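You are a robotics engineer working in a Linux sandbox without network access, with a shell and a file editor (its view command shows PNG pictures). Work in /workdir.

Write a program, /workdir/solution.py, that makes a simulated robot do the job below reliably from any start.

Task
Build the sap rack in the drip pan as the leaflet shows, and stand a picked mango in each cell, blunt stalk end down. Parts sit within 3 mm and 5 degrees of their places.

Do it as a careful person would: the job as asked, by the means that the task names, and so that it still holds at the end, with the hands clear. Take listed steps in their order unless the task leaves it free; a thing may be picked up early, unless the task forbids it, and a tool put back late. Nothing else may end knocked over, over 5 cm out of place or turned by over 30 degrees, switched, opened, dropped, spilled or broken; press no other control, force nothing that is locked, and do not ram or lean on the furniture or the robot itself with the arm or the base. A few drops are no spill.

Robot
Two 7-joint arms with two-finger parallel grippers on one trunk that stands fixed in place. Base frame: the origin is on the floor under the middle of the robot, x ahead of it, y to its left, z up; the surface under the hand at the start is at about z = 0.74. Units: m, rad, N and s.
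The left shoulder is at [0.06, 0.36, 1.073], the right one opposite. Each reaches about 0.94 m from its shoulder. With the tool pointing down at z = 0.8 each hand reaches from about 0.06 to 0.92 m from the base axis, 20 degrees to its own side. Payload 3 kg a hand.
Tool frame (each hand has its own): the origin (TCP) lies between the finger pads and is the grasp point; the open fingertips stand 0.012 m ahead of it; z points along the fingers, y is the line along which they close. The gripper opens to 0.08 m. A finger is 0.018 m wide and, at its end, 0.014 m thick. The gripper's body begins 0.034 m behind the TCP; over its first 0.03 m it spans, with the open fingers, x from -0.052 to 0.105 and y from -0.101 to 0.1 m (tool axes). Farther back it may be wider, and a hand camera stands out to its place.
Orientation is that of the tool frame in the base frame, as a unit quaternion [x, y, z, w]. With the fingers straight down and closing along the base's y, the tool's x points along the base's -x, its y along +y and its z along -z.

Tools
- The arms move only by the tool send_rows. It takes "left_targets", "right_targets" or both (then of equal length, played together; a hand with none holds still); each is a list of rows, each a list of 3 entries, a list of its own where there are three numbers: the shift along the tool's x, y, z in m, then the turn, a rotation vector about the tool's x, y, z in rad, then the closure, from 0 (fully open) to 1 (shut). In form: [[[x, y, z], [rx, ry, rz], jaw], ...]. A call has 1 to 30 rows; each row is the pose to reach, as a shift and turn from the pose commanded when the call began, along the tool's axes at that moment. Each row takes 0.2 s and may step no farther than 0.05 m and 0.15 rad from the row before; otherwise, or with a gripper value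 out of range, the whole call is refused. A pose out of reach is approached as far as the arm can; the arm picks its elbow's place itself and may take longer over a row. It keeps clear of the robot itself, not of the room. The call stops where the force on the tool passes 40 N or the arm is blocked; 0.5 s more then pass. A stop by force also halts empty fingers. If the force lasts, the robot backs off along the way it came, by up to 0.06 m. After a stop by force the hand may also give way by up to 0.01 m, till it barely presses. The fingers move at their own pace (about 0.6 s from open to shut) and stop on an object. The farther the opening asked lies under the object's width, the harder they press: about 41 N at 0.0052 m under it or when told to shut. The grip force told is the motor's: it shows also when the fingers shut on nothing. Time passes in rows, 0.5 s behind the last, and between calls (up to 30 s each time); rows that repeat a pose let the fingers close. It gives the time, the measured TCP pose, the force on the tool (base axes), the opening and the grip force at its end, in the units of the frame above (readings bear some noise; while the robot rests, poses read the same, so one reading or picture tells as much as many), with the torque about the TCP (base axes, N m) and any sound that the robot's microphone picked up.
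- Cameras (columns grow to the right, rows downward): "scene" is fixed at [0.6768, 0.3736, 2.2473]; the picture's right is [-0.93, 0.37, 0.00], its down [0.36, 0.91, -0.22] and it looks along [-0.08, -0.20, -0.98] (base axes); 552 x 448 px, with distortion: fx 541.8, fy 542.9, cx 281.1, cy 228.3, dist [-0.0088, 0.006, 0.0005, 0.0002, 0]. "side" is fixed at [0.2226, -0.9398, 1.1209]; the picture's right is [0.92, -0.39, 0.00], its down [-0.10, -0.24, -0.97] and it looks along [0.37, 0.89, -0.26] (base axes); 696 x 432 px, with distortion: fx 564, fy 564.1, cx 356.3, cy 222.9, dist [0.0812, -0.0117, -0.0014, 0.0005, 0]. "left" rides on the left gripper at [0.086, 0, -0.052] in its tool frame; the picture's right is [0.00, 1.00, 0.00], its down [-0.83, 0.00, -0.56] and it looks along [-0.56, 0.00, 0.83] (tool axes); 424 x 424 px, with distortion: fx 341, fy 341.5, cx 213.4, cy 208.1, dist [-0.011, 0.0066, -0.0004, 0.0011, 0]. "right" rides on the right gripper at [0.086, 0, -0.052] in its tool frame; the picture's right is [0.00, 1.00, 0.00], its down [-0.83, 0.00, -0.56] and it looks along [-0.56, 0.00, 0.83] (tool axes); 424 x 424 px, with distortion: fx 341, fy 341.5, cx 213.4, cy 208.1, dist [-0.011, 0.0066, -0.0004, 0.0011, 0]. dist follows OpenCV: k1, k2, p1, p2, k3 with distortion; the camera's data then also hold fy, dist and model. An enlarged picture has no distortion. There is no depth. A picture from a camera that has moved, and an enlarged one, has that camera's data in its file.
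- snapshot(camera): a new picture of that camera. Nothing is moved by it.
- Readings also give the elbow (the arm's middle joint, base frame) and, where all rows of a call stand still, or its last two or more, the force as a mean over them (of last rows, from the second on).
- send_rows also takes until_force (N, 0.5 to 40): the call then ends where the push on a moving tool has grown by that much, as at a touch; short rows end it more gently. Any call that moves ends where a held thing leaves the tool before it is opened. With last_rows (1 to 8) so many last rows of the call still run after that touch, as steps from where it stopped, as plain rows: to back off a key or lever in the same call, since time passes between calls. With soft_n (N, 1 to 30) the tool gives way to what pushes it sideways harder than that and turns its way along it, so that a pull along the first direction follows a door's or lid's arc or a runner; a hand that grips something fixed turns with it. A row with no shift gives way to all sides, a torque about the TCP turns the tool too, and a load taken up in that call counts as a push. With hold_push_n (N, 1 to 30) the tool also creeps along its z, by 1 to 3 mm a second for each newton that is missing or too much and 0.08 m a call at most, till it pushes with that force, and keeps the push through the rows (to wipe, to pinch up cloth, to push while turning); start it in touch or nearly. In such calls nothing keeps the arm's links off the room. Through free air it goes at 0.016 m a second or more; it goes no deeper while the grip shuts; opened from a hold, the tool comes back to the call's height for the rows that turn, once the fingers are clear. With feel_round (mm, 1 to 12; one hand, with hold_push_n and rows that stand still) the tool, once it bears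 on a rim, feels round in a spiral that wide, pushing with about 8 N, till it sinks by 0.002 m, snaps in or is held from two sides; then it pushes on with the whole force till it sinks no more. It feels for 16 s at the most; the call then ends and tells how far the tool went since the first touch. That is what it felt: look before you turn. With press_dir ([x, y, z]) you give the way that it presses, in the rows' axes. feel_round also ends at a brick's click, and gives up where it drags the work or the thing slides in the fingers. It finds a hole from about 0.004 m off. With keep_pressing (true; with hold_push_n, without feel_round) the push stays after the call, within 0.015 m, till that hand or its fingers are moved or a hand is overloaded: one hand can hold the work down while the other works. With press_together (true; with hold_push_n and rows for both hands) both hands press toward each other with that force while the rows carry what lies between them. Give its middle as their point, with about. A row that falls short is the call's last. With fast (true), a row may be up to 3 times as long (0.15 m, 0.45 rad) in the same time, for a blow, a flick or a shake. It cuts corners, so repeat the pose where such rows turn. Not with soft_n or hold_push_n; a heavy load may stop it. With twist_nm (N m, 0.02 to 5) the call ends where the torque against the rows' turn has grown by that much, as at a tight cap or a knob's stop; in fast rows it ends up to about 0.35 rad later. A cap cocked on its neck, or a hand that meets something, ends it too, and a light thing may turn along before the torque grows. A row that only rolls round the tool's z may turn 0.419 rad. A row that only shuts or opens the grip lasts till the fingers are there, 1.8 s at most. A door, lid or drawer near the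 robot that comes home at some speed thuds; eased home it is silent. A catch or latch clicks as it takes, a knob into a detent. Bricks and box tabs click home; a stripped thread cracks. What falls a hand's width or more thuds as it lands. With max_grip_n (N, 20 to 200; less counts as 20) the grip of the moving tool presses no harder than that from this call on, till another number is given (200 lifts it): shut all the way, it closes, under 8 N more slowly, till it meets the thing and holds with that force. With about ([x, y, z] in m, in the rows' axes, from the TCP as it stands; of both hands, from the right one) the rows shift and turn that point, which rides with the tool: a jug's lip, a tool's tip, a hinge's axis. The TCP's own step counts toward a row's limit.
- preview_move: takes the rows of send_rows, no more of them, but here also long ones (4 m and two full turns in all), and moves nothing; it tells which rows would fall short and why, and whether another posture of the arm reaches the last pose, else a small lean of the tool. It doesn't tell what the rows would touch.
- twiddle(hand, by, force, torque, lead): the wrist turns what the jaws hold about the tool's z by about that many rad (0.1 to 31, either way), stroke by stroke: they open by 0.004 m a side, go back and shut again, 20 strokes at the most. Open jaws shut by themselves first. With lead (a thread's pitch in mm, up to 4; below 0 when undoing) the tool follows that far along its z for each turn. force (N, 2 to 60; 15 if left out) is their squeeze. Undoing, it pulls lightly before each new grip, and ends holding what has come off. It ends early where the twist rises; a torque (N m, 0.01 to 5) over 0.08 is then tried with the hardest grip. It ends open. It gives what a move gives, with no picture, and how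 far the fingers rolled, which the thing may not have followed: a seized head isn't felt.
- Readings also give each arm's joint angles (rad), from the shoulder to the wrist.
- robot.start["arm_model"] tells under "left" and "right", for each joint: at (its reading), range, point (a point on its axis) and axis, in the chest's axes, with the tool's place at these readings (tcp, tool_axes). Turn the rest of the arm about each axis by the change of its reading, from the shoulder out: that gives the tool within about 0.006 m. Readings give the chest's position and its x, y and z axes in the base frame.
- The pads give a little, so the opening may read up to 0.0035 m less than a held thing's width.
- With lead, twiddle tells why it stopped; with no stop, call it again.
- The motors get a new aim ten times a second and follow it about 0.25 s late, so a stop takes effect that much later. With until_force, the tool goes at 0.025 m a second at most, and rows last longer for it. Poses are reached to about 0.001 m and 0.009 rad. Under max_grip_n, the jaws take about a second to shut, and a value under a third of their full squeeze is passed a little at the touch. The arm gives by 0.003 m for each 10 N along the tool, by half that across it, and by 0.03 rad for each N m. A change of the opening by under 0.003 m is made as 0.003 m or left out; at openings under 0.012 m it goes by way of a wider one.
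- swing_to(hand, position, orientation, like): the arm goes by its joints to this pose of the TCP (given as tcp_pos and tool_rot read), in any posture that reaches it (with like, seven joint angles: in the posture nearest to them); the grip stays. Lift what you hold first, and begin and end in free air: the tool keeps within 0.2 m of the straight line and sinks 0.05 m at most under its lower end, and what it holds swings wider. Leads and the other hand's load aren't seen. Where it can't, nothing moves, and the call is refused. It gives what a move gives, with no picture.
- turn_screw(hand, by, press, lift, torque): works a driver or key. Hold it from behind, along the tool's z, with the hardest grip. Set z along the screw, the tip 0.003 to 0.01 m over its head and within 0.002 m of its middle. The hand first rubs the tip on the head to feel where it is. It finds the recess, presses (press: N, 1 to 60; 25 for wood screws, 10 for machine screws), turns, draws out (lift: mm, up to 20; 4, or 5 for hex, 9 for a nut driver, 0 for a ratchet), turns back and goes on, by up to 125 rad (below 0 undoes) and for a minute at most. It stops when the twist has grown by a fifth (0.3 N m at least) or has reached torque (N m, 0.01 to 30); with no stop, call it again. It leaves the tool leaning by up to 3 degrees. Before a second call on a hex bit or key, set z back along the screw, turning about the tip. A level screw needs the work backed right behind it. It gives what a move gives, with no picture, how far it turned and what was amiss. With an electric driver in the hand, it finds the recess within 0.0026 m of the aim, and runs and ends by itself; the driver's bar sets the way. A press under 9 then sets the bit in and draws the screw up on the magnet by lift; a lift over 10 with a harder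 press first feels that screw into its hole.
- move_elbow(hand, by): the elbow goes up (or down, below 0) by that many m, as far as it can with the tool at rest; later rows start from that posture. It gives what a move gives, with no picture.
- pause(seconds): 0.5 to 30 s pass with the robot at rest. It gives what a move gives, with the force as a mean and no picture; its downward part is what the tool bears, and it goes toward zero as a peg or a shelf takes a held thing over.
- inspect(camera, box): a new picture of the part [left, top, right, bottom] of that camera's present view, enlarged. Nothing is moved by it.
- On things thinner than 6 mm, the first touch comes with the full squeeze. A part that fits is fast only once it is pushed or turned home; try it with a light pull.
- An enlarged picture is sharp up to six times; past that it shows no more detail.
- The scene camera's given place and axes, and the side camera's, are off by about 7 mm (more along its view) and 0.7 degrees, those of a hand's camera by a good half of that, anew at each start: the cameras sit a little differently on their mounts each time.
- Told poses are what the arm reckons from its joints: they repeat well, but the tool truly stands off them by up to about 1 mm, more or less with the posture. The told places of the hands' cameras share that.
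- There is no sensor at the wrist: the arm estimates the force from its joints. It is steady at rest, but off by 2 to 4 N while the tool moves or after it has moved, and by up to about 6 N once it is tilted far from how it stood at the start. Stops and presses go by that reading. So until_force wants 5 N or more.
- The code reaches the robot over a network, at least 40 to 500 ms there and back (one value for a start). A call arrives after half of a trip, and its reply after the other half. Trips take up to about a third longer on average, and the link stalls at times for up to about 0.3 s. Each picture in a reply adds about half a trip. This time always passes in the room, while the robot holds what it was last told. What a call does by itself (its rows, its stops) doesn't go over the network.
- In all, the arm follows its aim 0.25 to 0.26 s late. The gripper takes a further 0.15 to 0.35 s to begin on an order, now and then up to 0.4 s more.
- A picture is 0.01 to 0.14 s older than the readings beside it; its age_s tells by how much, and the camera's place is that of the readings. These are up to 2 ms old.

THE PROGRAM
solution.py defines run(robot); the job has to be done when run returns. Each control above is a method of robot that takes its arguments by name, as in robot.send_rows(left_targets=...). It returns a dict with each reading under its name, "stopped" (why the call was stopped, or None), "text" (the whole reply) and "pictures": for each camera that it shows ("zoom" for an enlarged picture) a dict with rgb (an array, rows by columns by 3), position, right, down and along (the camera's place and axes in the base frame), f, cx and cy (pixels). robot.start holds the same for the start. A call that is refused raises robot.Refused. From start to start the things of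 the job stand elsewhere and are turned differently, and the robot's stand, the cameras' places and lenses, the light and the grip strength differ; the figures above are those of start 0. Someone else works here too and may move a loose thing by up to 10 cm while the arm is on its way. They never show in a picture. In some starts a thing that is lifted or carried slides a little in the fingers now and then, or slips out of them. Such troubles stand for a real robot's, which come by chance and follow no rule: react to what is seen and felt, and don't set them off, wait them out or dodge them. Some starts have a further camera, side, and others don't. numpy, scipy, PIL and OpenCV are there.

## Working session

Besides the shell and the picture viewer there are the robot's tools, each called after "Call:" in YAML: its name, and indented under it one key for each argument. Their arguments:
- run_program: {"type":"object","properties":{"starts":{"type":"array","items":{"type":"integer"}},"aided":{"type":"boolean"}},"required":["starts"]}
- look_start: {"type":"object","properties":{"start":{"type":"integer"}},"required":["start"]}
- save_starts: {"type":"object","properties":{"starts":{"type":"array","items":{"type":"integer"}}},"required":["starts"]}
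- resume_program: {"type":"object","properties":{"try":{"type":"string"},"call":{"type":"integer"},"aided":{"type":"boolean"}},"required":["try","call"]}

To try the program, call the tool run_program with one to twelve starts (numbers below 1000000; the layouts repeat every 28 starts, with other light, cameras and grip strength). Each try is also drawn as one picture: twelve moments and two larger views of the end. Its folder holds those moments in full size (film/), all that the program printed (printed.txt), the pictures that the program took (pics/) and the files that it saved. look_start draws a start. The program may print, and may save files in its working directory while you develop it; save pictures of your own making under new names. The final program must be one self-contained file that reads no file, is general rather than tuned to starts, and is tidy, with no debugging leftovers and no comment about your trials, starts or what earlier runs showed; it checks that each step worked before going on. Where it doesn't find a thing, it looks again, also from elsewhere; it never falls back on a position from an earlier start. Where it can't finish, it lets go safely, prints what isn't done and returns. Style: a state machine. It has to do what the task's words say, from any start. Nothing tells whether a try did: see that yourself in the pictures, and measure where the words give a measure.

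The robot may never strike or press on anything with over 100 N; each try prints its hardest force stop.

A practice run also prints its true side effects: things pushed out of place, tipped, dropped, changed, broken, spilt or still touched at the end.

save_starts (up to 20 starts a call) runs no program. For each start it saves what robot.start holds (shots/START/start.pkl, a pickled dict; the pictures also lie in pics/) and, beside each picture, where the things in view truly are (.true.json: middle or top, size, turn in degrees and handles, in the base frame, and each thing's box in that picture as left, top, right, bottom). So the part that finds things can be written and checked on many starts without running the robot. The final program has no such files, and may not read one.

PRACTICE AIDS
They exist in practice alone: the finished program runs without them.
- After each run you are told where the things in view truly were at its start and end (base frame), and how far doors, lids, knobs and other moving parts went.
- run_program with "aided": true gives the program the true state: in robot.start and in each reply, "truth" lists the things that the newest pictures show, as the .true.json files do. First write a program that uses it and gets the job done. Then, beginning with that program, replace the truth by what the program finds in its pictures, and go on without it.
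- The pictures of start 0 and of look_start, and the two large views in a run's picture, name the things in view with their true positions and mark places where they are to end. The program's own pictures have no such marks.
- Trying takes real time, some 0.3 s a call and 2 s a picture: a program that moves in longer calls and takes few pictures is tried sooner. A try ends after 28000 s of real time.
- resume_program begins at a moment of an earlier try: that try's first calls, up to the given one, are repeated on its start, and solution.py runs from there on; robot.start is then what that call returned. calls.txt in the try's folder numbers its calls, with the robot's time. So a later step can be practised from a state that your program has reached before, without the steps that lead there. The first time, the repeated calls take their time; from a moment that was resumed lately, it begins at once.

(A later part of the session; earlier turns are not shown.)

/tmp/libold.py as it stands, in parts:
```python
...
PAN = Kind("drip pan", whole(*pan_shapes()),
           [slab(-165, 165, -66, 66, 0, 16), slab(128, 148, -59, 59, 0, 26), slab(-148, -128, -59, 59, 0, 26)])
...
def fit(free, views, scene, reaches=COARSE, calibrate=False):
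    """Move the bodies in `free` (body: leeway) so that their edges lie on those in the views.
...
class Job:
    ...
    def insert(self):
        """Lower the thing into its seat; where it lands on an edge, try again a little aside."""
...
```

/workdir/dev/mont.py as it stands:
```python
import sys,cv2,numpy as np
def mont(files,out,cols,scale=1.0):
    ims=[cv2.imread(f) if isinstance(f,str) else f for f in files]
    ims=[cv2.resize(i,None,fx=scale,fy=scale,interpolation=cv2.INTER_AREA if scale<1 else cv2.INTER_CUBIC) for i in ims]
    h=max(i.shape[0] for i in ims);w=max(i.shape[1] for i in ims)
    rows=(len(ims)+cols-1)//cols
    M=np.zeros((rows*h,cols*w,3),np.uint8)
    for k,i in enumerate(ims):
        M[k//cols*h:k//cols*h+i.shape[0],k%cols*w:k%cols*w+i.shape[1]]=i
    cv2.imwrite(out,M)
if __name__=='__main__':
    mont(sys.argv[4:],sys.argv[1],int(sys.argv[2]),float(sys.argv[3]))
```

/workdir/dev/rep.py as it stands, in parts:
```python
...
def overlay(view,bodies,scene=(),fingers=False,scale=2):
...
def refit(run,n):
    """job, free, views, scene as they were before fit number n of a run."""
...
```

```bash
cd /workdir; cat dev/debug.py dev/rp.py dev/rep.py dev/m9.py dev/ed.py build.sh; ls runs | tail -30
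```

```text
# ================================================================ debug hooks (never in the final build)
import pickle as _pickle, time as _time, os as _os, traceback as _tb
np.set_printoptions(precision=2, suppress=True, linewidth=200)
_D = dict(n=0, log=[], txt=[], calls=0, t0=_time.time(), truth={})
def _say(*a):
    _D['txt'].append(f"[{_D['calls']}] " + ' '.join(str(x) for x in a))
def _v(T):
    v = to_vector(T); return np.r_[v[:3] / MM, v[3:] / DEG]
def _overlay(view, bodies, scene):
    im = np.ascontiguousarray(view.picture['rgb'][..., ::-1]).copy()
    scene = list(scene) + [b for body in bodies for b in [body] + body.riders if b not in scene]
    sc = view.screens(scene)
    for body in bodies:
        for shape, local in body.pieces(without=bodies):
            fr = view.place_of(body) @ local
            e = view.edges(shape, fr, sc); m = view.match(shape, fr, sc, 0.6 * MM)
            if m is None: continue
            for p, o, g in zip(e[1], e[3], m.confirmed):
                im[int(round(p[1])), int(round(p[0]))] = ((0, 255, 0) if g else (0, 0, 255)) if o else (255, 255, 0)
    return im
_fit = fit
def fit(free, views, scene, reaches=COARSE, calibrate=False):
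    before = {b: b.frame for b in free}
    _ids = {id(b): i for i, b in enumerate(list(scene) + [b for b in free if b not in scene])}
    _D.setdefault('fits', {})[_D['n'] + 1] = dict(
        bodies=[(b.kind.name + ('*' if b.kind is GRIPPED_MANGO else ''), b.frame, getattr(b.base, 'name', None) or _ids.get(id(b.base)), b.seat) for b in list(scene) + [b for b in free if b not in scene]],
        free={_ids[id(b)]: l for b, l in free.items()}, views=[(v.call, v.told) for v in views], call=_D['calls'], reaches=reaches,
        arms={a.name: (a.mount, a.cast) for a in views[0].arm.link.arms})
    r = _fit(free, views, scene, reaches, calibrate)
    _D['n'] += 1
    for b in (free if _D.get('draw', True) or _D['job'].calibrated and len(_D['job'].room.all(PAN)) else ()):
        _say(f"fit{_D['n']} {b.kind.name} share {r[b]:.2f} moved", _v(inverse(before[b]) @ b.frame), 'at', b.pose[:3, 3] / MM, f"{heading(b.pose)/DEG:.1f}")
    if calibrate: _say('mount', views[0].arm.name, _v(inverse(Arm.MOUNT) @ views[0].arm.mount))
    if free and _D.get('draw', True):
        _os.makedirs('dbg', exist_ok=True)
        cv2.imwrite(f"dbg/{_D['n']:03d}.png", np.hstack([_overlay(v, list(free), scene) for v in (views[:1] + views[1:][-1:])]))
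    return r
_vinit = View.__init__
def _vi(self, picture, arm):
    self.call = _D['calls']; _vinit(self, picture, arm)
View.__init__ = _vi
_call = Link.call
def _logged(self, control, **k):
    _D['calls'] += 1
    try:
        r = _call(self, control, **k)
    except NoWay as e:
        _D['calls'] -= 1; _say('REFUSED', control, e); raise
    except Setback as e:
        _D['log'].append((control, k, self.readings)); _say('NOTE lost', control, *[(a.pose[:3, 3] / MM).round() for a in self.arms if a.riders], 'thud' if 'thud' in self.readings['text'] else ''); raise
    _D['log'].append((control, k, r))
    if r.get('stopped'): _say('stopped:', r['stopped'][:110])
    if 'sound' in r.get('text', '').lower() or 'heard' in r.get('text', '').lower(): _say('text:', r['text'][-200:])
    if control == 'send_rows':
        h = 'left' if 'left_targets' in k else 'right'
        if 'until_force' in k or k[h + '_targets'][-1][0] == [0, 0, 0]:
            _say(h, 'at', np.array(r[h + '_tcp_pos']) / MM, 'F', np.array(r[h + '_force']), 'w', r[h + '_gripper_width'], 'g', r[h + '_grip_force'])
    return r
Link.call = _logged
def _wrap(name):
    f = getattr(Job, name)
    def g(self):
        _say('==', name, f"cpu {_time.process_time():.0f}s real {_time.time()-_D['t0']:.0f}s")
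        _D['job'] = self
        _D['draw'] = name not in ('survey', 'take_stock')
        try: r = f(self)
        except Setback as e: _say('SETBACK', e); raise
        finally: open('debug.txt', 'w').write('\n'.join(_D['txt']) + '\n')
        if name == 'choose' and self.plan and r is not State.FINISH:
            p = self.plan; _say('plan', p.arm.name, p.body.kind.name, 'seat', p.goal.seat, f'cost {p.cost:.1f}', 'lean', round(np.degrees(np.arcsin(p.grip.frame[0, 2]))), 'x', round(p.grip.frame[0, 3] / MM), 'camx', round(p.grip.frame[0, 0], 1), 'az', round(np.degrees(np.arctan2(p.goal.frame[1, 1], p.goal.frame[0, 1]))), p.over_goal)
        if name == 'check':
            b = self.plan.body
            if b.kind is MANGO: _say('mango in pan', b.frame[:3, 3] / MM, 'axis', b.frame[:3, 0], f'lean {np.degrees(np.arccos(-b.frame[2, 0])):.0f}')
        if name in ('take_stock',):
            for b in self.room.bodies:
                _say('  ', b.kind.name, b.seat, b.pose[:3, 3] / MM, f"{heading(b.pose)/DEG:.1f}", f"up {b.pose[2,2]:.1f}")
        return r
    setattr(Job, name, g)
for _s in State:
    if _s is not State.DONE: _wrap(_s.name.lower())
_seat_of = seat_of
def seat_of(body):
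    r = _seat_of(body); m = body.kind.corners.mean(axis=0)
    f = min(body.kind.seats, key=lambda f: np.linalg.norm(apply(f, m) - apply(body.frame, m)))
    _say('SEAT' if r is not None else 'OFFSEAT', body.kind.name, r, (apply(body.frame, m) - apply(f, m)) / MM, np.degrees(np.arccos(np.minimum(1, abs((body.frame[:3, :2] * f[:3, :2]).sum(axis=0))))))
    return r
_watch = Room.watch
def _w(self, holder, point):
    r = _watch(self, holder, point)
    if not r: _say('NOWATCH')
    return r
Room.watch = _w
def run(robot):
    try: Job(robot).run()
    except Exception: _say(_tb.format_exc()); raise
    finally:
        if 'truth' in robot.start:
            _T = robot.snapshot(camera='scene')['truth']
            _p = [t for t in _T if t['name'] == 'drip pan']
            if _p:
                _P = inverse(level(*_p[0]['centre'][:2], TABLE, _p[0]['yaw'] * DEG))
                _say('TRUTH', '; '.join(f"{t['name'].split()[-1]} {np.round(apply(_P, t['centre']) / MM).astype(int)} y{(t['yaw'] - _p[0]['yaw'] + 180) % 360 - 180:.0f} t{t['tilt']} h{(t['foot_top_z'][1]-t['foot_top_z'][0])/MM:.0f}" for t in _T if t['name'].split()[-1] in ('plate', 'rod', 'rail', 'divider', 'mango')))
        open('debug.txt', 'w').write('\n'.join(_D['txt']) + '\n')
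        _pickle.dump((robot.start, _D['log']), open('log.pkl', 'wb'))
        _pickle.dump(_D.get('fits'), open('fits.pkl', 'wb'))
# compact report of runs:  python3 dev/rp.py 023
import sys,glob,re
for d in sorted(sum((glob.glob(f'runs/{p}*') for p in sys.argv[1:]),[]),key=lambda d:(d[:8],int(d.split('start')[1]))):
    try: L=open(d+'/debug.txt').read().split('\n')
    except FileNotFoundError: print(d,'no debug'); continue
    out=[];state=''
    for l in L:
        n=re.match(r'\[(\d+)\]',l); n=n.group(1) if n else ''
        if '== ' in l: state=l.split()[2]
        if ' plan ' in l:
            m=re.search(r'plan (\w)\w+ (?:\w+ )?(\w+) seat (\w+) cost ([\d.]+) lean (-?\d+) x (-?\d+) camx (\S+) az (-?\d+)',l)
            out.append(f'{m[2][:3]}{m[3][0]}{m[1]}'+(f'({m[5]},{m[6]},{"up" if m[7][0]=="-" else "un"},az{m[8]})' if m[2]=='mango' else ''))
        elif 'SETBACK' in l: out.append(f'!![{n}]{l.split("SETBACK")[1][:60]}!!')
        elif 'REFUSED' in l: out.append(f'ref[{n}]')
        elif 'stopped:' in l: out.append(f'~{state[:3]}')
        elif 'lean' in l and 'in pan' in l: out.append('L'+l.split('lean')[1].strip())
        elif 'OFFSEAT' in l: out.append(f'<[{n}]{l.split(chr(93),1)[1]}>')
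        elif 'NOWATCH' in l: out.append('NOWATCH')
        elif 'Traceback' in l: out.append('CRASH')
        elif 'NOTE' in l: out.append(f'<[{n}]{l.split("NOTE")[1]}>')
        elif 'TRUTH' in l: out.append('T:'+','.join(re.findall(r'mango [^;]* (t\d+ h\d+)',l)))
        elif re.search(r'fit\d+ ',l) and state in('carry','insert'):
            m=re.search(r'fit(\d+) (?:\w+ )?(\w+) share ([\d.]+) moved \[([^]]*)\]',l); v=[float(x) for x in m[4].split()]
            if max(map(abs,v[:3]))>2.5 or max(map(abs,v[3:]))>4 or float(m[3])<(0.25 if m[2]=='rod' else 0.42): out.append(f'{{f{m[1]} {m[2][:3]} {m[3]} '+','.join(f'{x:.0f}' for x in v)+'}')
    print(d[5:],' '.join(out)); print()
# offline: rebuild Views from a run's log
import sys; sys.path.insert(0,'/workdir/dev')
from lib import *
import pickle
from mont import mont
np.set_printoptions(precision=2,suppress=True,linewidth=200)
def v6(T):
    v=to_vector(T); return np.r_[v[:3]/MM,v[3:]/DEG]
class R: pass
def load(run):
    st,log=pickle.load(open(f'runs/{run}/log.pkl','rb'))
    r=R(); r.start=st; job=Job(r); link=job.arms[0].link; arms={a.name:a for a in job.arms}; views={}
    for i,(c,k,rep) in enumerate(log,1):
        if 'left_tcp_pos' in rep: link.readings=rep
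        if c=='inspect' and k['camera'] in arms: views[i]=View(next(iter(rep['pictures'].values())),arms[k['camera']])
    return job,views,log
class Replay:
    """A robot that gives the logged replies in order."""
    class Refused(Exception): pass
    def __init__(s,run):
        s.start,s.log=pickle.load(open(f'runs/{run}/log.pkl','rb')); s.i=0
    def __getattr__(s,name):
        def f(**k):
            while s.log[s.i][0]!=name and name=='inspect':
                s.i+=1
            if s.log[s.i][0]!=name: return next(r for c,_,r in s.log[s.i::-1] if 'left_tcp_pos' in r and c!='inspect')
            s.i+=1; return s.log[s.i-1][2]
        return f
def overlay(view,bodies,scene=(),fingers=False,scale=2):
    im=cv2.resize(np.ascontiguousarray(view.picture['rgb'][...,::-1]),None,fx=scale,fy=scale,interpolation=cv2.INTER_CUBIC)
    scene=list(scene)+[b for body in bodies for b in [body]+body.riders if b not in scene]
    sc=view.screens(scene)
    items=[(sh,view.place_of(b)@l,sc) for b in bodies for sh,l in b.pieces(without=bodies)]
    if fingers: items.append((finger_shape(view.opening)[0],view.tool,[]))
    for shape,fr,sc in items:
        e=view.edges(shape,fr,sc); m=view.match(shape,fr,sc,0.6*MM)
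        if m is None: continue
        for p,o,g in zip(e[1],e[3],m.confirmed):
            cv2.circle(im,tuple(int(round(x)) for x in (p+0.5)*scale-0.5),1 if scale>1 else 0,((0,255,0) if g else (0,0,255)) if o else (255,255,0),-1)
    return im

KINDS={k.name:k for k in (PLATE,ROD,RAIL,DIVIDER,MANGO,PAN,STAND,REST,LEAFLET)}; KINDS['mango*']=GRIPPED_MANGO
_cache={}
def refit(run,n):
    """job, free, views, scene as they were before fit number n of a run."""
    if run not in _cache:
        _cache.clear(); _cache[run]=pickle.load(open(f'runs/{run}/log.pkl','rb')),pickle.load(open(f'runs/{run}/fits.pkl','rb'))
    (st,log),fits=_cache[run]; F=fits[n]
    r=R(); r.start=st; job=Job(r); link=job.arms[0].link; arms={a.name:a for a in job.arms}
    for a in job.arms: a.mount,a.cast=F['arms'][a.name]
    def at(i):
        link.readings=next((rep for c,k,rep in log[i-1::-1] if 'left_tcp_pos' in rep),st)
    def view(i):
        at(i); v=View(next(iter(log[i-1][2]['pictures'].values())),arms[log[i-1][1]['camera']]); at(F['call']); return v
    views=[]
    for i,told in F['views']:
        v=view(i); v.told=v.tool=told; views.append(v)
    B=[Body(KINDS[k],f) for k,f,_,_ in F['bodies']]
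    for b,(_,_,base,seat) in zip(B,F['bodies']):
        b.seat=seat
        if base is not None: b.base=arms[base] if isinstance(base,str) else B[base]; b.base.riders.append(b)
    job.room.bodies=B; job.view=view; job.log=log
    return job,{B[i]:l for i,l in F['free'].items()},views,B
import sys; sys.path.insert(0,'/workdir/dev')
from rep import *
ims=[]
for a in sys.argv[1:]:
    run,n=a.split(':')
    job,free,views,B=refit(run,int(n))
    r=fit(free,views,B); print(a,[(b.kind.name,round(s,2)) for b,s in r.items()])
    show=[b for b in free if b.kind is not PAN] or list(free)
    for v in views:
        im=overlay(v,show,B); p=v.project(show[0].corners)[0]*2; c=(p.min(0)+p.max(0))/2; h=int(np.clip(np.ptp(p,axis=0).max()*0.6,100,424))
        c=np.clip(c,h,848-h).astype(int); ims.append(cv2.resize(im[c[1]-h:c[1]+h,c[0]-h:c[0]+h],(400,400),interpolation=cv2.INTER_AREA))
while len(ims)%4: ims.append(0*ims[0])
cv2.imwrite('/tmp/a.png',np.vstack([np.hstack(ims[k:k+4]) for k in range(0,len(ims),4)]))
def sub(path,*pairs):
    path='/workdir/src/'+path
    s=open(path).read()
    for a,b in pairs:
        assert s.count(a)==1,(path,a,s.count(a))
        s=s.replace(a,b)
    open(path,'w').write(s)
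def between(path,a,b,new):
    path='/workdir/src/'+path
    s=open(path).read(); i=s.index(a); j=s.index(b,i) if b else len(s)
    open(path,'w').write(s[:i]+new+s[j:])
#!/bin/bash
# ./build.sh [debug]
cd /workdir
cat src/[a-z]_*.py > dev/lib.py
if [ "$1" = debug ]; then cat src/[a-z]_*.py dev/debug.py > solution.py; else cat src/[a-z]_*.py > solution.py; fi
cat src/[a-z]_*.py dev/debug.py > dev/libd.py
python3 -c "import ast;ast.parse(open('solution.py').read())"
020_start4
021_start4
022_start1
022_start2
022_start3
022_start5
023_start1
023_start3
023_start5
023_start7
024_start10
024_start11
024_start12
024_start13
024_start15
024_start16
024_start17
024_start18
024_start19
024_start6
024_start8
024_start9
025_start13
026_start10
026_start11
026_start13
026_start16
026_start2
026_start6
026_start8
```

View /workdir/start0/pics/000_side.png

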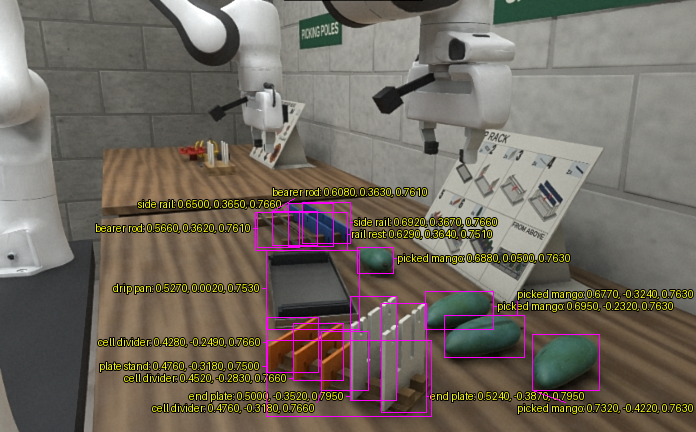

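```bash
cd /workdir; for s in 8 6; do echo "#### $s"; grep -n "rod" runs/026_start$s/debug.txt | cut -c1-190 | grep -v "^.*\]    bearer" | head -60; done
```

```text
#### 8
30:[41] fit36 bearer rod share 0.70 moved [-0.46 -0.06 -0.02 -0.08 -0.01  0.1 ] at [630.02 499.75 760.94] -108.0
31:[41] fit37 bearer rod share 0.70 moved [-0.04 -0.02 -0.02 -0.08  0.    0.01] at [630.01 499.8  760.92] -108.0
32:[41] fit38 bearer rod share 0.70 moved [-0.46 -0.06 -0.02 -0.08 -0.01  0.1 ] at [630.02 499.75 760.94] -108.0
33:[41] fit39 bearer rod share 0.72 moved [-0.33  0.   -0.03  0.09 -0.05  0.07] at [669.95 486.54 761.08] -108.1
34:[41] fit40 bearer rod share 0.72 moved [-0.05  0.01 -0.03  0.09 -0.03 -0.  ] at [669.97 486.58 761.05] -108.1
35:[41] fit41 bearer rod share 0.72 moved [-0.33  0.   -0.03  0.09 -0.05  0.07] at [669.95 486.54 761.08] -108.1
158:[160] plan left bearer rod seat 0 cost 0.3 lean 0 x 0 camx -1.0 az -90 [ 0.31  0.52  0.08  1.74 -0.05  0.88 -1.02]
162:[165] fit98 bearer rod share 0.44 moved [ 0.49 -0.38  0.01  0.02 -0.05  0.01] at [629.3  499.13 761.19] -108.0
164:[167] fit100 bearer rod share 0.55 moved [-0.51 -0.25 -0.01  0.01 -0.04  0.13] at [629.37 500.17 761.21] -107.9
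172:[186] fit102 bearer rod share 0.75 moved [ 0.09  0.01 -1.15 -0.   -0.   -0.02] at [676.09 111.11 913.25] -82.2
173:[186] fit103 bearer rod share 0.74 moved [ 0.05  0.01 -0.38 -0.    0.16 -0.02] at [676.11 111.06 912.87] -82.2
174:[186] fit104 bearer rod share 0.42 moved [0.3  0.   1.07 0.   0.04 0.  ] at [676.75 105.93 905.47] -82.1
177:[189] fit106 bearer rod share 0.79 moved [-0.24 -0.01  0.02  0.    0.08  0.02] at [676.31 111.01 854.99] -82.2
184:[202] fit108 bearer rod share 0.64 moved [ 1.67 -0.07 -0.47 -0.03 -0.11  0.07] at [676.59 108.44 783.31] -82.0
185:[202] fit109 bearer rod share 0.62 moved [ 0.48 -0.05 -0.39 -0.05 -0.01  0.01] at [676.61 107.96 782.92] -82.0
186:[202] fit110 bearer rod share 0.65 moved [-0.28 -0.04 -0.69 -0.02 -0.09  0.07] at [676.69 107.91 783.09] -82.0
187:[202] OFFSEAT bearer rod None [-2.87  0.12 -1.26] [0.11 0.08]
189:[202] plan left bearer rod seat 0 cost 0.3 lean 0 x 0 camx -1.0 az -90 [ 0.31  0.52  0.08  1.74 -0.05  0.88 -1.01]
193:[206] fit112 bearer rod share 0.79 moved [ 0.41 -0.11  0.81  0.    0.49  0.02] at [676.79 107.38 783.81] -82.0
195:[208] fit114 bearer rod share 0.93 moved [ 0.37 -0.1   1.2  -0.    0.46 -0.13] at [677.18 106.57 785.45] -82.1
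203:[225] fit116 bearer rod share 0.42 moved [ 0.19  0.   -0.11 -0.   -0.46 -0.  ] at [676.44 110.53 914.09] -82.3
204:[225] fit117 bearer rod share 0.57 moved [ 0.43  0.   -0.64 -0.   -0.49 -0.01] at [676.51 110.1  913.45] -82.3
205:[225] fit118 bearer rod share 0.35 moved [ 0.04 -0.   -0.07  0.   -0.25  0.  ] at [677.94  99.85 904.54] -82.0
208:[228] fit120 bearer rod share 0.56 moved [ 0.49 -0.   -0.11  0.    0.    0.  ] at [677.25 109.43 854.54] -81.8
209:[228] fit121 bearer rod share 0.65 moved [ 0.15 -0.   -0.03  0.   -0.02  0.01] at [677.27 109.28 854.51] -81.8
210:[228] fit122 bearer rod share 0.83 moved [-1.03 -0.01  0.01  0.    0.08  0.03] at [676.68 113.41 854.69] -81.8
217:[241] fit124 bearer rod share 0.64 moved [ 1.21  0.11 -1.14 -0.05  0.03  0.18] at [676.68 109.41 782.91] -81.9
218:[241] fit125 bearer rod share 0.74 moved [ 0.96 -0.07 -0.76 -0.11 -0.    0.1 ] at [676.75 108.45 782.16] -81.8
219:[241] fit126 bearer rod share 0.68 moved [-0.3   0.12 -1.67 -0.07  0.08  0.25] at [676.83 108.43 782.38] -81.8
220:[241] OFFSEAT bearer rod None [-2.28  0.27 -2.14] [0.22 0.24]
222:[241] plan left bearer rod seat 0 cost 0.3 lean 0 x 0 camx -1.0 az -90 [ 0.31  0.52  0.08  1.74 -0.06  0.88 -1.01]
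226:[245] fit128 bearer rod share 0.82 moved [ 0.28 -0.01  0.55  0.    0.26 -0.13] at [677.18 108.01 782.74] -81.9
228:[247] fit130 bearer rod share 0.89 moved [ 0.53 -0.05  1.87 -0.   -0.73 -0.13] at [677.05 107.22 785.04] -82.2
236:[264] fit132 bearer rod share 0.50 moved [ 0.56  0.   -0.45 -0.    0.29 -0.01] at [677.18 110.26 914.25] -82.1
237:[264] fit133 bearer rod share 0.53 moved [-0.01  0.   -0.22 -0.    0.1  -0.  ] at [677.18 110.27 914.03] -82.2
238:[264] fit134 bearer rod share 0.43 moved [-0.15  0.   -0.36 -0.    0.4  -0.01] at [676.05 118.43 906.89] -82.1
241:[267] fit136 bearer rod share 0.57 moved [-0.29 -0.01 -0.19  0.    0.08  0.02] at [676.43 110.51 854.44] -82.1
242:[267] fit137 bearer rod share 0.56 moved [-0.1  -0.    0.    0.   -0.    0.01] at [676.42 110.62 854.44] -82.1
243:[267] fit138 bearer rod share 0.70 moved [-1.53 -0.   -0.14  0.    0.05  0.01] at [675.92 114.22 854.47] -82.1
250:[280] fit140 bearer rod share 0.64 moved [ 1.57 -0.08 -1.31 -0.05 -0.25  0.06] at [677.08 109.32 783.08] -82.0
251:[280] fit141 bearer rod share 0.82 moved [ 1.23 -0.16 -1.21 -0.17 -0.06  0.05] at [677.09 108.07 781.87] -82.0
252:[280] fit142 bearer rod share 0.73 moved [ 0.06 -0.1  -1.93 -0.07 -0.23  0.11] at [677.2  108.33 782.46] -82.0
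253:[280] OFFSEAT bearer rod None [-2.57 -0.13 -2.43] [0.11 0.21]
255:[280] plan left bearer rod seat 0 cost 0.3 lean 0 x 0 camx -1.0 az -90 [ 0.31  0.52  0.08  1.74 -0.05  0.88 -1.01]
259:[284] fit144 bearer rod share 0.81 moved [ 0.42  0.15  0.85  0.    0.35 -0.12] at [677.45 107.59 782.83] -82.0
261:[286] fit146 bearer rod share 0.89 moved [ 0.34 -0.12  1.64 -0.   -0.73 -0.11] at [677.54 106.79 784.79] -82.1
269:[303] fit148 bearer rod share 0.60 moved [-0.17 -0.01 -0.65 -0.    0.12  0.02] at [676.57 109.87 914.15] -82.1
270:[303] fit149 bearer rod share 0.56 moved [-0.03 -0.   -0.21 -0.    0.08  0.01] at [676.57 109.91 913.94] -82.1
271:[303] fit150 bearer rod share 0.44 moved [-0.23 -0.   -0.66 -0.    0.26  0.  ] at [675.56 117.37 906.65] -82.1
274:[306] fit152 bearer rod share 0.56 moved [-0.07 -0.   -0.07  0.    0.18  0.01] at [676.75 111.78 854.78] -82.1
275:[306] fit153 bearer rod share 0.58 moved [ 0.01 -0.   -0.01  0.    0.02  0.01] at [676.75 111.77 854.77] -82.1
276:[306] fit154 bearer rod share 0.28 moved [-0.57 -0.   -0.48 -0.    0.22  0.01] at [676.72 111.85 866.8 ] -82.1
280:[314] fit156 bearer rod share 0.31 moved [-0.49  0.    0.17  0.    0.7  -0.  ] at [676.19 111.43 855.53] -81.9
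281:[314] fit157 bearer rod share 0.41 moved [-0.72  0.01  0.87  0.    0.83 -0.  ] at [676.09 112.13 856.41] -81.9
282:[314] fit158 bearer rod share 0.62 moved [-0.42 -0.   -0.86 -0.    0.26 -0.  ] at [676.32 110.47 856.96] -81.9
286:[322] fit160 bearer rod share 0.35 moved [-0.97  0.    0.32  0.    0.49  0.01] at [676.23 112.11 854.77] -82.0
287:[322] fit161 bearer rod share 0.35 moved [-0.28  0.01  0.76  0.    0.46 -0.01] at [676.19 112.39 855.54] -82.0
288:[322] fit162 bearer rod share 0.55 moved [ 0.17 -0.   -0.61  0.   -0.03 -0.  ] at [675.77 115.33 854.88] -82.0
295:[335] fit164 bearer rod share 0.67 moved [-0.79  0.48 -0.6   0.01  0.43 -0.11] at [676.84 112.73 785.79] -82.1
296:[335] fit165 bearer rod share 0.71 moved [-0.91  0.34  0.03  0.    0.12  0.17] at [677.06 113.68 785.81] -81.9
#### 6
30:[40] fit36 bearer rod share 0.66 moved [-0.12  0.09  0.09 -0.02 -0.01 -0.03] at [723.9  409.22 760.43] -71.8
31:[40] fit37 bearer rod share 0.66 moved [-0.02  0.02  0.07 -0.02 -0.01 -0.01] at [723.91 409.24 760.5 ] -71.8
32:[40] fit38 bearer rod share 0.66 moved [-0.12  0.09  0.09 -0.02 -0.01 -0.03] at [723.9  409.22 760.43] -71.8
33:[40] fit39 bearer rod share 0.69 moved [ 0.    0.13  0.07 -0.07 -0.   -0.06] at [763.85 422.28 760.53] -71.8
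34:[40] fit40 bearer rod share 0.69 moved [-0.01  0.03  0.06 -0.07 -0.01 -0.01] at [763.88 422.3  760.58] -71.8
35:[40] fit41 bearer rod share 0.69 moved [ 0.    0.13  0.07 -0.07 -0.   -0.06] at [763.85 422.28 760.53] -71.8
105:[78] fit78 bearer rod share 0.66 moved [ 0.14  0.02  0.05 -0.   -0.02  0.02] at [724.73 408.79 760.58] -71.8
106:[78] fit79 bearer rod share 0.66 moved [ 0.04 -0.    0.05 -0.   -0.02 -0.  ] at [724.74 408.76 760.63] -71.8
107:[78] fit80 bearer rod share 0.66 moved [ 0.14  0.02  0.05 -0.   -0.02  0.02] at [724.73 408.79 760.58] -71.8
108:[78] fit81 bearer rod share 0.70 moved [-0.08  0.04  0.04  0.   -0.03  0.01] at [764.68 422.02 760.71] -71.9
109:[78] fit82 bearer rod share 0.70 moved [-0.02  0.01  0.03 -0.   -0.02 -0.01] at [764.68 422.04 760.74] -71.9
110:[78] fit83 bearer rod share 0.70 moved [-0.08  0.04  0.04  0.   -0.03  0.01] at [764.68 422.02 760.71] -71.9
182:[118] fit122 bearer rod share 0.67 moved [ 0.02 -0.01  0.02 -0.04  0.04 -0.01] at [723.96 409.16 760.63] -71.8
183:[118] fit123 bearer rod share 0.67 moved [ 0.01 -0.01  0.02 -0.04  0.03  0.01] at [723.96 409.14 760.66] -71.8
184:[118] fit124 bearer rod share 0.67 moved [ 0.02 -0.01  0.02 -0.04  0.04 -0.01] at [723.96 409.16 760.63] -71.8
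185:[118] fit125 bearer rod share 0.69 moved [-0.05 -0.04  0.01 -0.08  0.02  0.01] at [763.85 422.5  760.67] -71.8
186:[118] fit126 bearer rod share 0.69 moved [-0.02 -0.02  0.01 -0.08  0.02  0.01] at [763.83 422.51 760.68] -71.8
187:[118] fit127 bearer rod share 0.69 moved [-0.05 -0.04  0.01 -0.08  0.02  0.01] at [763.85 422.5  760.67] -71.8
261:[159] fit168 bearer rod share 0.67 moved [-0.04 -0.04  0.04 -0.03 -0.    0.01] at [723.59 409.23 760.75] -71.7
262:[159] fit169 bearer rod share 0.66 moved [ 0.   -0.03  0.04 -0.03 -0.    0.  ] at [723.56 409.22 760.79] -71.7
263:[159] fit170 bearer rod share 0.67 moved [-0.04 -0.04  0.04 -0.03 -0.    0.01] at [723.59 409.23 760.75] -71.7
264:[159] fit171 bearer rod share 0.70 moved [ 0.19 -0.08  0.02 -0.07 -0.01 -0.  ] at [763.49 422.41 760.79] -71.8
265:[159] fit172 bearer rod share 0.71 moved [ 0.09 -0.04  0.03 -0.07 -0.01 -0.01] at [763.48 422.31 760.82] -71.8
266:[159] fit173 bearer rod share 0.70 moved [ 0.19 -0.08  0.02 -0.07 -0.01 -0.  ] at [763.49 422.41 760.79] -71.8
340:[197] fit214 bearer rod share 0.66 moved [-0.15  0.14  0.12  0.01  0.03  0.  ] at [724.27 408.93 760.95] -71.8
341:[197] fit215 bearer rod share 0.66 moved [-0.    0.04  0.1   0.    0.03  0.01] at [724.3  408.94 761.05] -71.8
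342:[197] fit216 bearer rod share 0.66 moved [-0.15  0.14  0.12  0.01  0.03  0.  ] at [724.27 408.93 760.95] -71.8
343:[197] fit217 bearer rod share 0.69 moved [ 0.08  0.22  0.11 -0.05  0.02 -0.  ] at [764.33 421.74 761.  ] -71.9
344:[197] fit218 bearer rod share 0.69 moved [ 0.06  0.07  0.08 -0.05  0.02  0.01] at [764.42 421.71 761.08] -71.9
345:[197] fit219 bearer rod share 0.69 moved [ 0.08  0.22  0.11 -0.05  0.02 -0.  ] at [764.33 421.74 761.  ] -71.9
440:[286] fit269 bearer rod share 0.66 moved [ 0.13 -0.01 -0.   -0.02 -0.09 -0.04] at [724.96 409.16 760.93] -71.9
441:[286] fit270 bearer rod share 0.66 moved [ 0.01 -0.   -0.   -0.02 -0.08 -0.04] at [724.97 409.16 760.93] -71.9
442:[286] fit271 bearer rod share 0.66 moved [ 0.13 -0.01 -0.   -0.02 -0.09 -0.04] at [724.96 409.16 760.93] -71.9
443:[286] fit272 bearer rod share 0.67 moved [-0.28  0.01 -0.02 -0.07 -0.07 -0.03] at [764.92 422.38 760.96] -71.9
444:[286] fit273 bearer rod share 0.67 moved [-0.24  0.01 -0.02 -0.07 -0.06 -0.04] at [764.86 422.61 760.94] -71.9
445:[286] fit274 bearer rod share 0.67 moved [-0.28  0.01 -0.02 -0.07 -0.07 -0.03] at [764.92 422.38 760.96] -71.9
557:[364] fit331 bearer rod share 0.69 moved [ 0.08 -0.04 -0.02 -0.02 -0.03 -0.01] at [723.2  408.82 760.76] -71.9
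558:[364] fit332 bearer rod share 0.69 moved [ 0.02 -0.02 -0.02 -0.02 -0.03 -0.01] at [723.19 408.8  760.75] -71.9
559:[364] fit333 bearer rod share 0.69 moved [ 0.08 -0.04 -0.02 -0.02 -0.03 -0.01] at [723.2  408.82 760.76] -71.9
560:[364] fit334 bearer rod share 0.70 moved [ 0.13 -0.1  -0.03 -0.11 -0.03 -0.03] at [763.11 421.99 760.8 ] -71.9
561:[364] fit335 bearer rod share 0.71 moved [ 0.01 -0.04 -0.03 -0.1  -0.04 -0.02] at [763.07 421.96 760.78] -71.9
562:[364] fit336 bearer rod share 0.70 moved [ 0.13 -0.1  -0.03 -0.11 -0.03 -0.03] at [763.11 421.99 760.8 ] -71.9
635:[402] fit375 bearer rod share 0.67 moved [0.01 0.03 0.06 0.   0.03 0.04] at [723.25 409.42 760.72] -71.9
636:[402] fit376 bearer rod share 0.67 moved [ 0.01 -0.    0.05  0.    0.03  0.01] at [723.25 409.41 760.77] -71.9
637:[402] fit377 bearer rod share 0.67 moved [0.01 0.03 0.06 0.   0.03 0.04] at [723.25 409.42 760.72] -71.9
638:[402] fit378 bearer rod share 0.69 moved [-0.01  0.06  0.07 -0.03  0.03  0.04] at [763.16 422.59 760.72] -71.9
639:[402] fit379 bearer rod share 0.69 moved [-0.01  0.    0.06 -0.03  0.03  0.01] at [763.16 422.6  760.78] -71.9
640:[402] fit380 bearer rod share 0.69 moved [-0.01  0.06  0.07 -0.03  0.03  0.04] at [763.16 422.59 760.72] -71.9
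722:[444] plan left bearer rod seat 0 cost 0.3 lean 0 x 0 camx -1.0 az -90 [ 0.4   0.47  0.08  1.83 -0.04  0.84  0.09]
726:[449] fit423 bearer rod share 0.52 moved [-0.95 -0.07 -0.03 -0.01  0.05 -0.15] at [723.9  409.77 761.16] -72.1
728:[451] fit425 bearer rod share 0.74 moved [-1.54 -0.23 -0.05  0.   -0.09  0.17] at [722.55 411.15 761.82] -71.7
736:[467] fit427 bearer rod share 0.51 moved [-0.43 -0.01  0.77  0.   -0.49  0.02] at [636.11  69.06 914.56] -23.1
737:[467] fit428 bearer rod share 0.54 moved [-0.24 -0.01  0.44 -0.   -0.16  0.02] at [635.88  69.15 915.  ] -23.0
738:[467] fit429 bearer rod share 0.61 moved [-1.6  -0.    0.86  0.   -0.47  0.02] at [639.64  67.56 914.69] -23.0
741:[470] fit431 bearer rod share 0.57 moved [-0.86  0.01 -0.15 -0.   -0.05 -0.01] at [635.32  70.3  853.39] -23.1
742:[470] fit432 bearer rod share 0.60 moved [-0.07  0.01 -0.05 -0.    0.   -0.01] at [635.26  70.34 853.34] -23.1
743:[470] fit433 bearer rod share 0.57 moved [-0.86  0.01 -0.15 -0.   -0.05 -0.01] at [635.32  70.3  853.39] -23.1
750:[482] fit435 bearer rod share 0.65 moved [-0.21 -0.23 -0.97  0.03  0.2  -0.05] at [637.37  70.15 784.53] -23.3
751:[482] fit436 bearer rod share 0.65 moved [ 0.   -0.02 -0.04  0.03 -0.01 -0.  ] at [637.36  70.13 784.49] -23.3
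752:[482] fit437 bearer rod share 0.79 moved [-0.45 -0.38 -0.15  0.02  0.09 -0.14] at [641.7   68.15 780.36] -23.4
```

```bash
cd /workdir; cat > dev/m11.py <<'EOF'
# python3 dev/m11.py run:fit ... -> full-size overlays of all views (after the fit)
import sys; sys.path.insert(0,'/workdir/dev')
from rep import *
ims=[]
for a in sys.argv[1:]:
    run,n=a.split(':')
    job,free,views,B=refit(run,int(n))
    r=fit(free,views,B); print(a,[(b.kind.name,round(s,2)) for b,s in r.items()])
    show=[b for b in free if b.kind is not PAN] or list(free)
    for v in views:
        ims.append(overlay(v,show,B))
while len(ims)%2: ims.append(0*ims[0])
cv2.imwrite('/tmp/a.png',np.vstack([np.hstack(ims[k:k+2]) for k in range(0,len(ims),2)]))
EOF
python3 dev/m11.py 026_start8:102 026_start8:122 026_start8:124
```

```text
026_start8:102 [('bearer rod', np.float64(0.75))]
026_start8:122 [('bearer rod', np.float64(0.83))]
026_start8:124 [('bearer rod', np.float64(0.64))]
```

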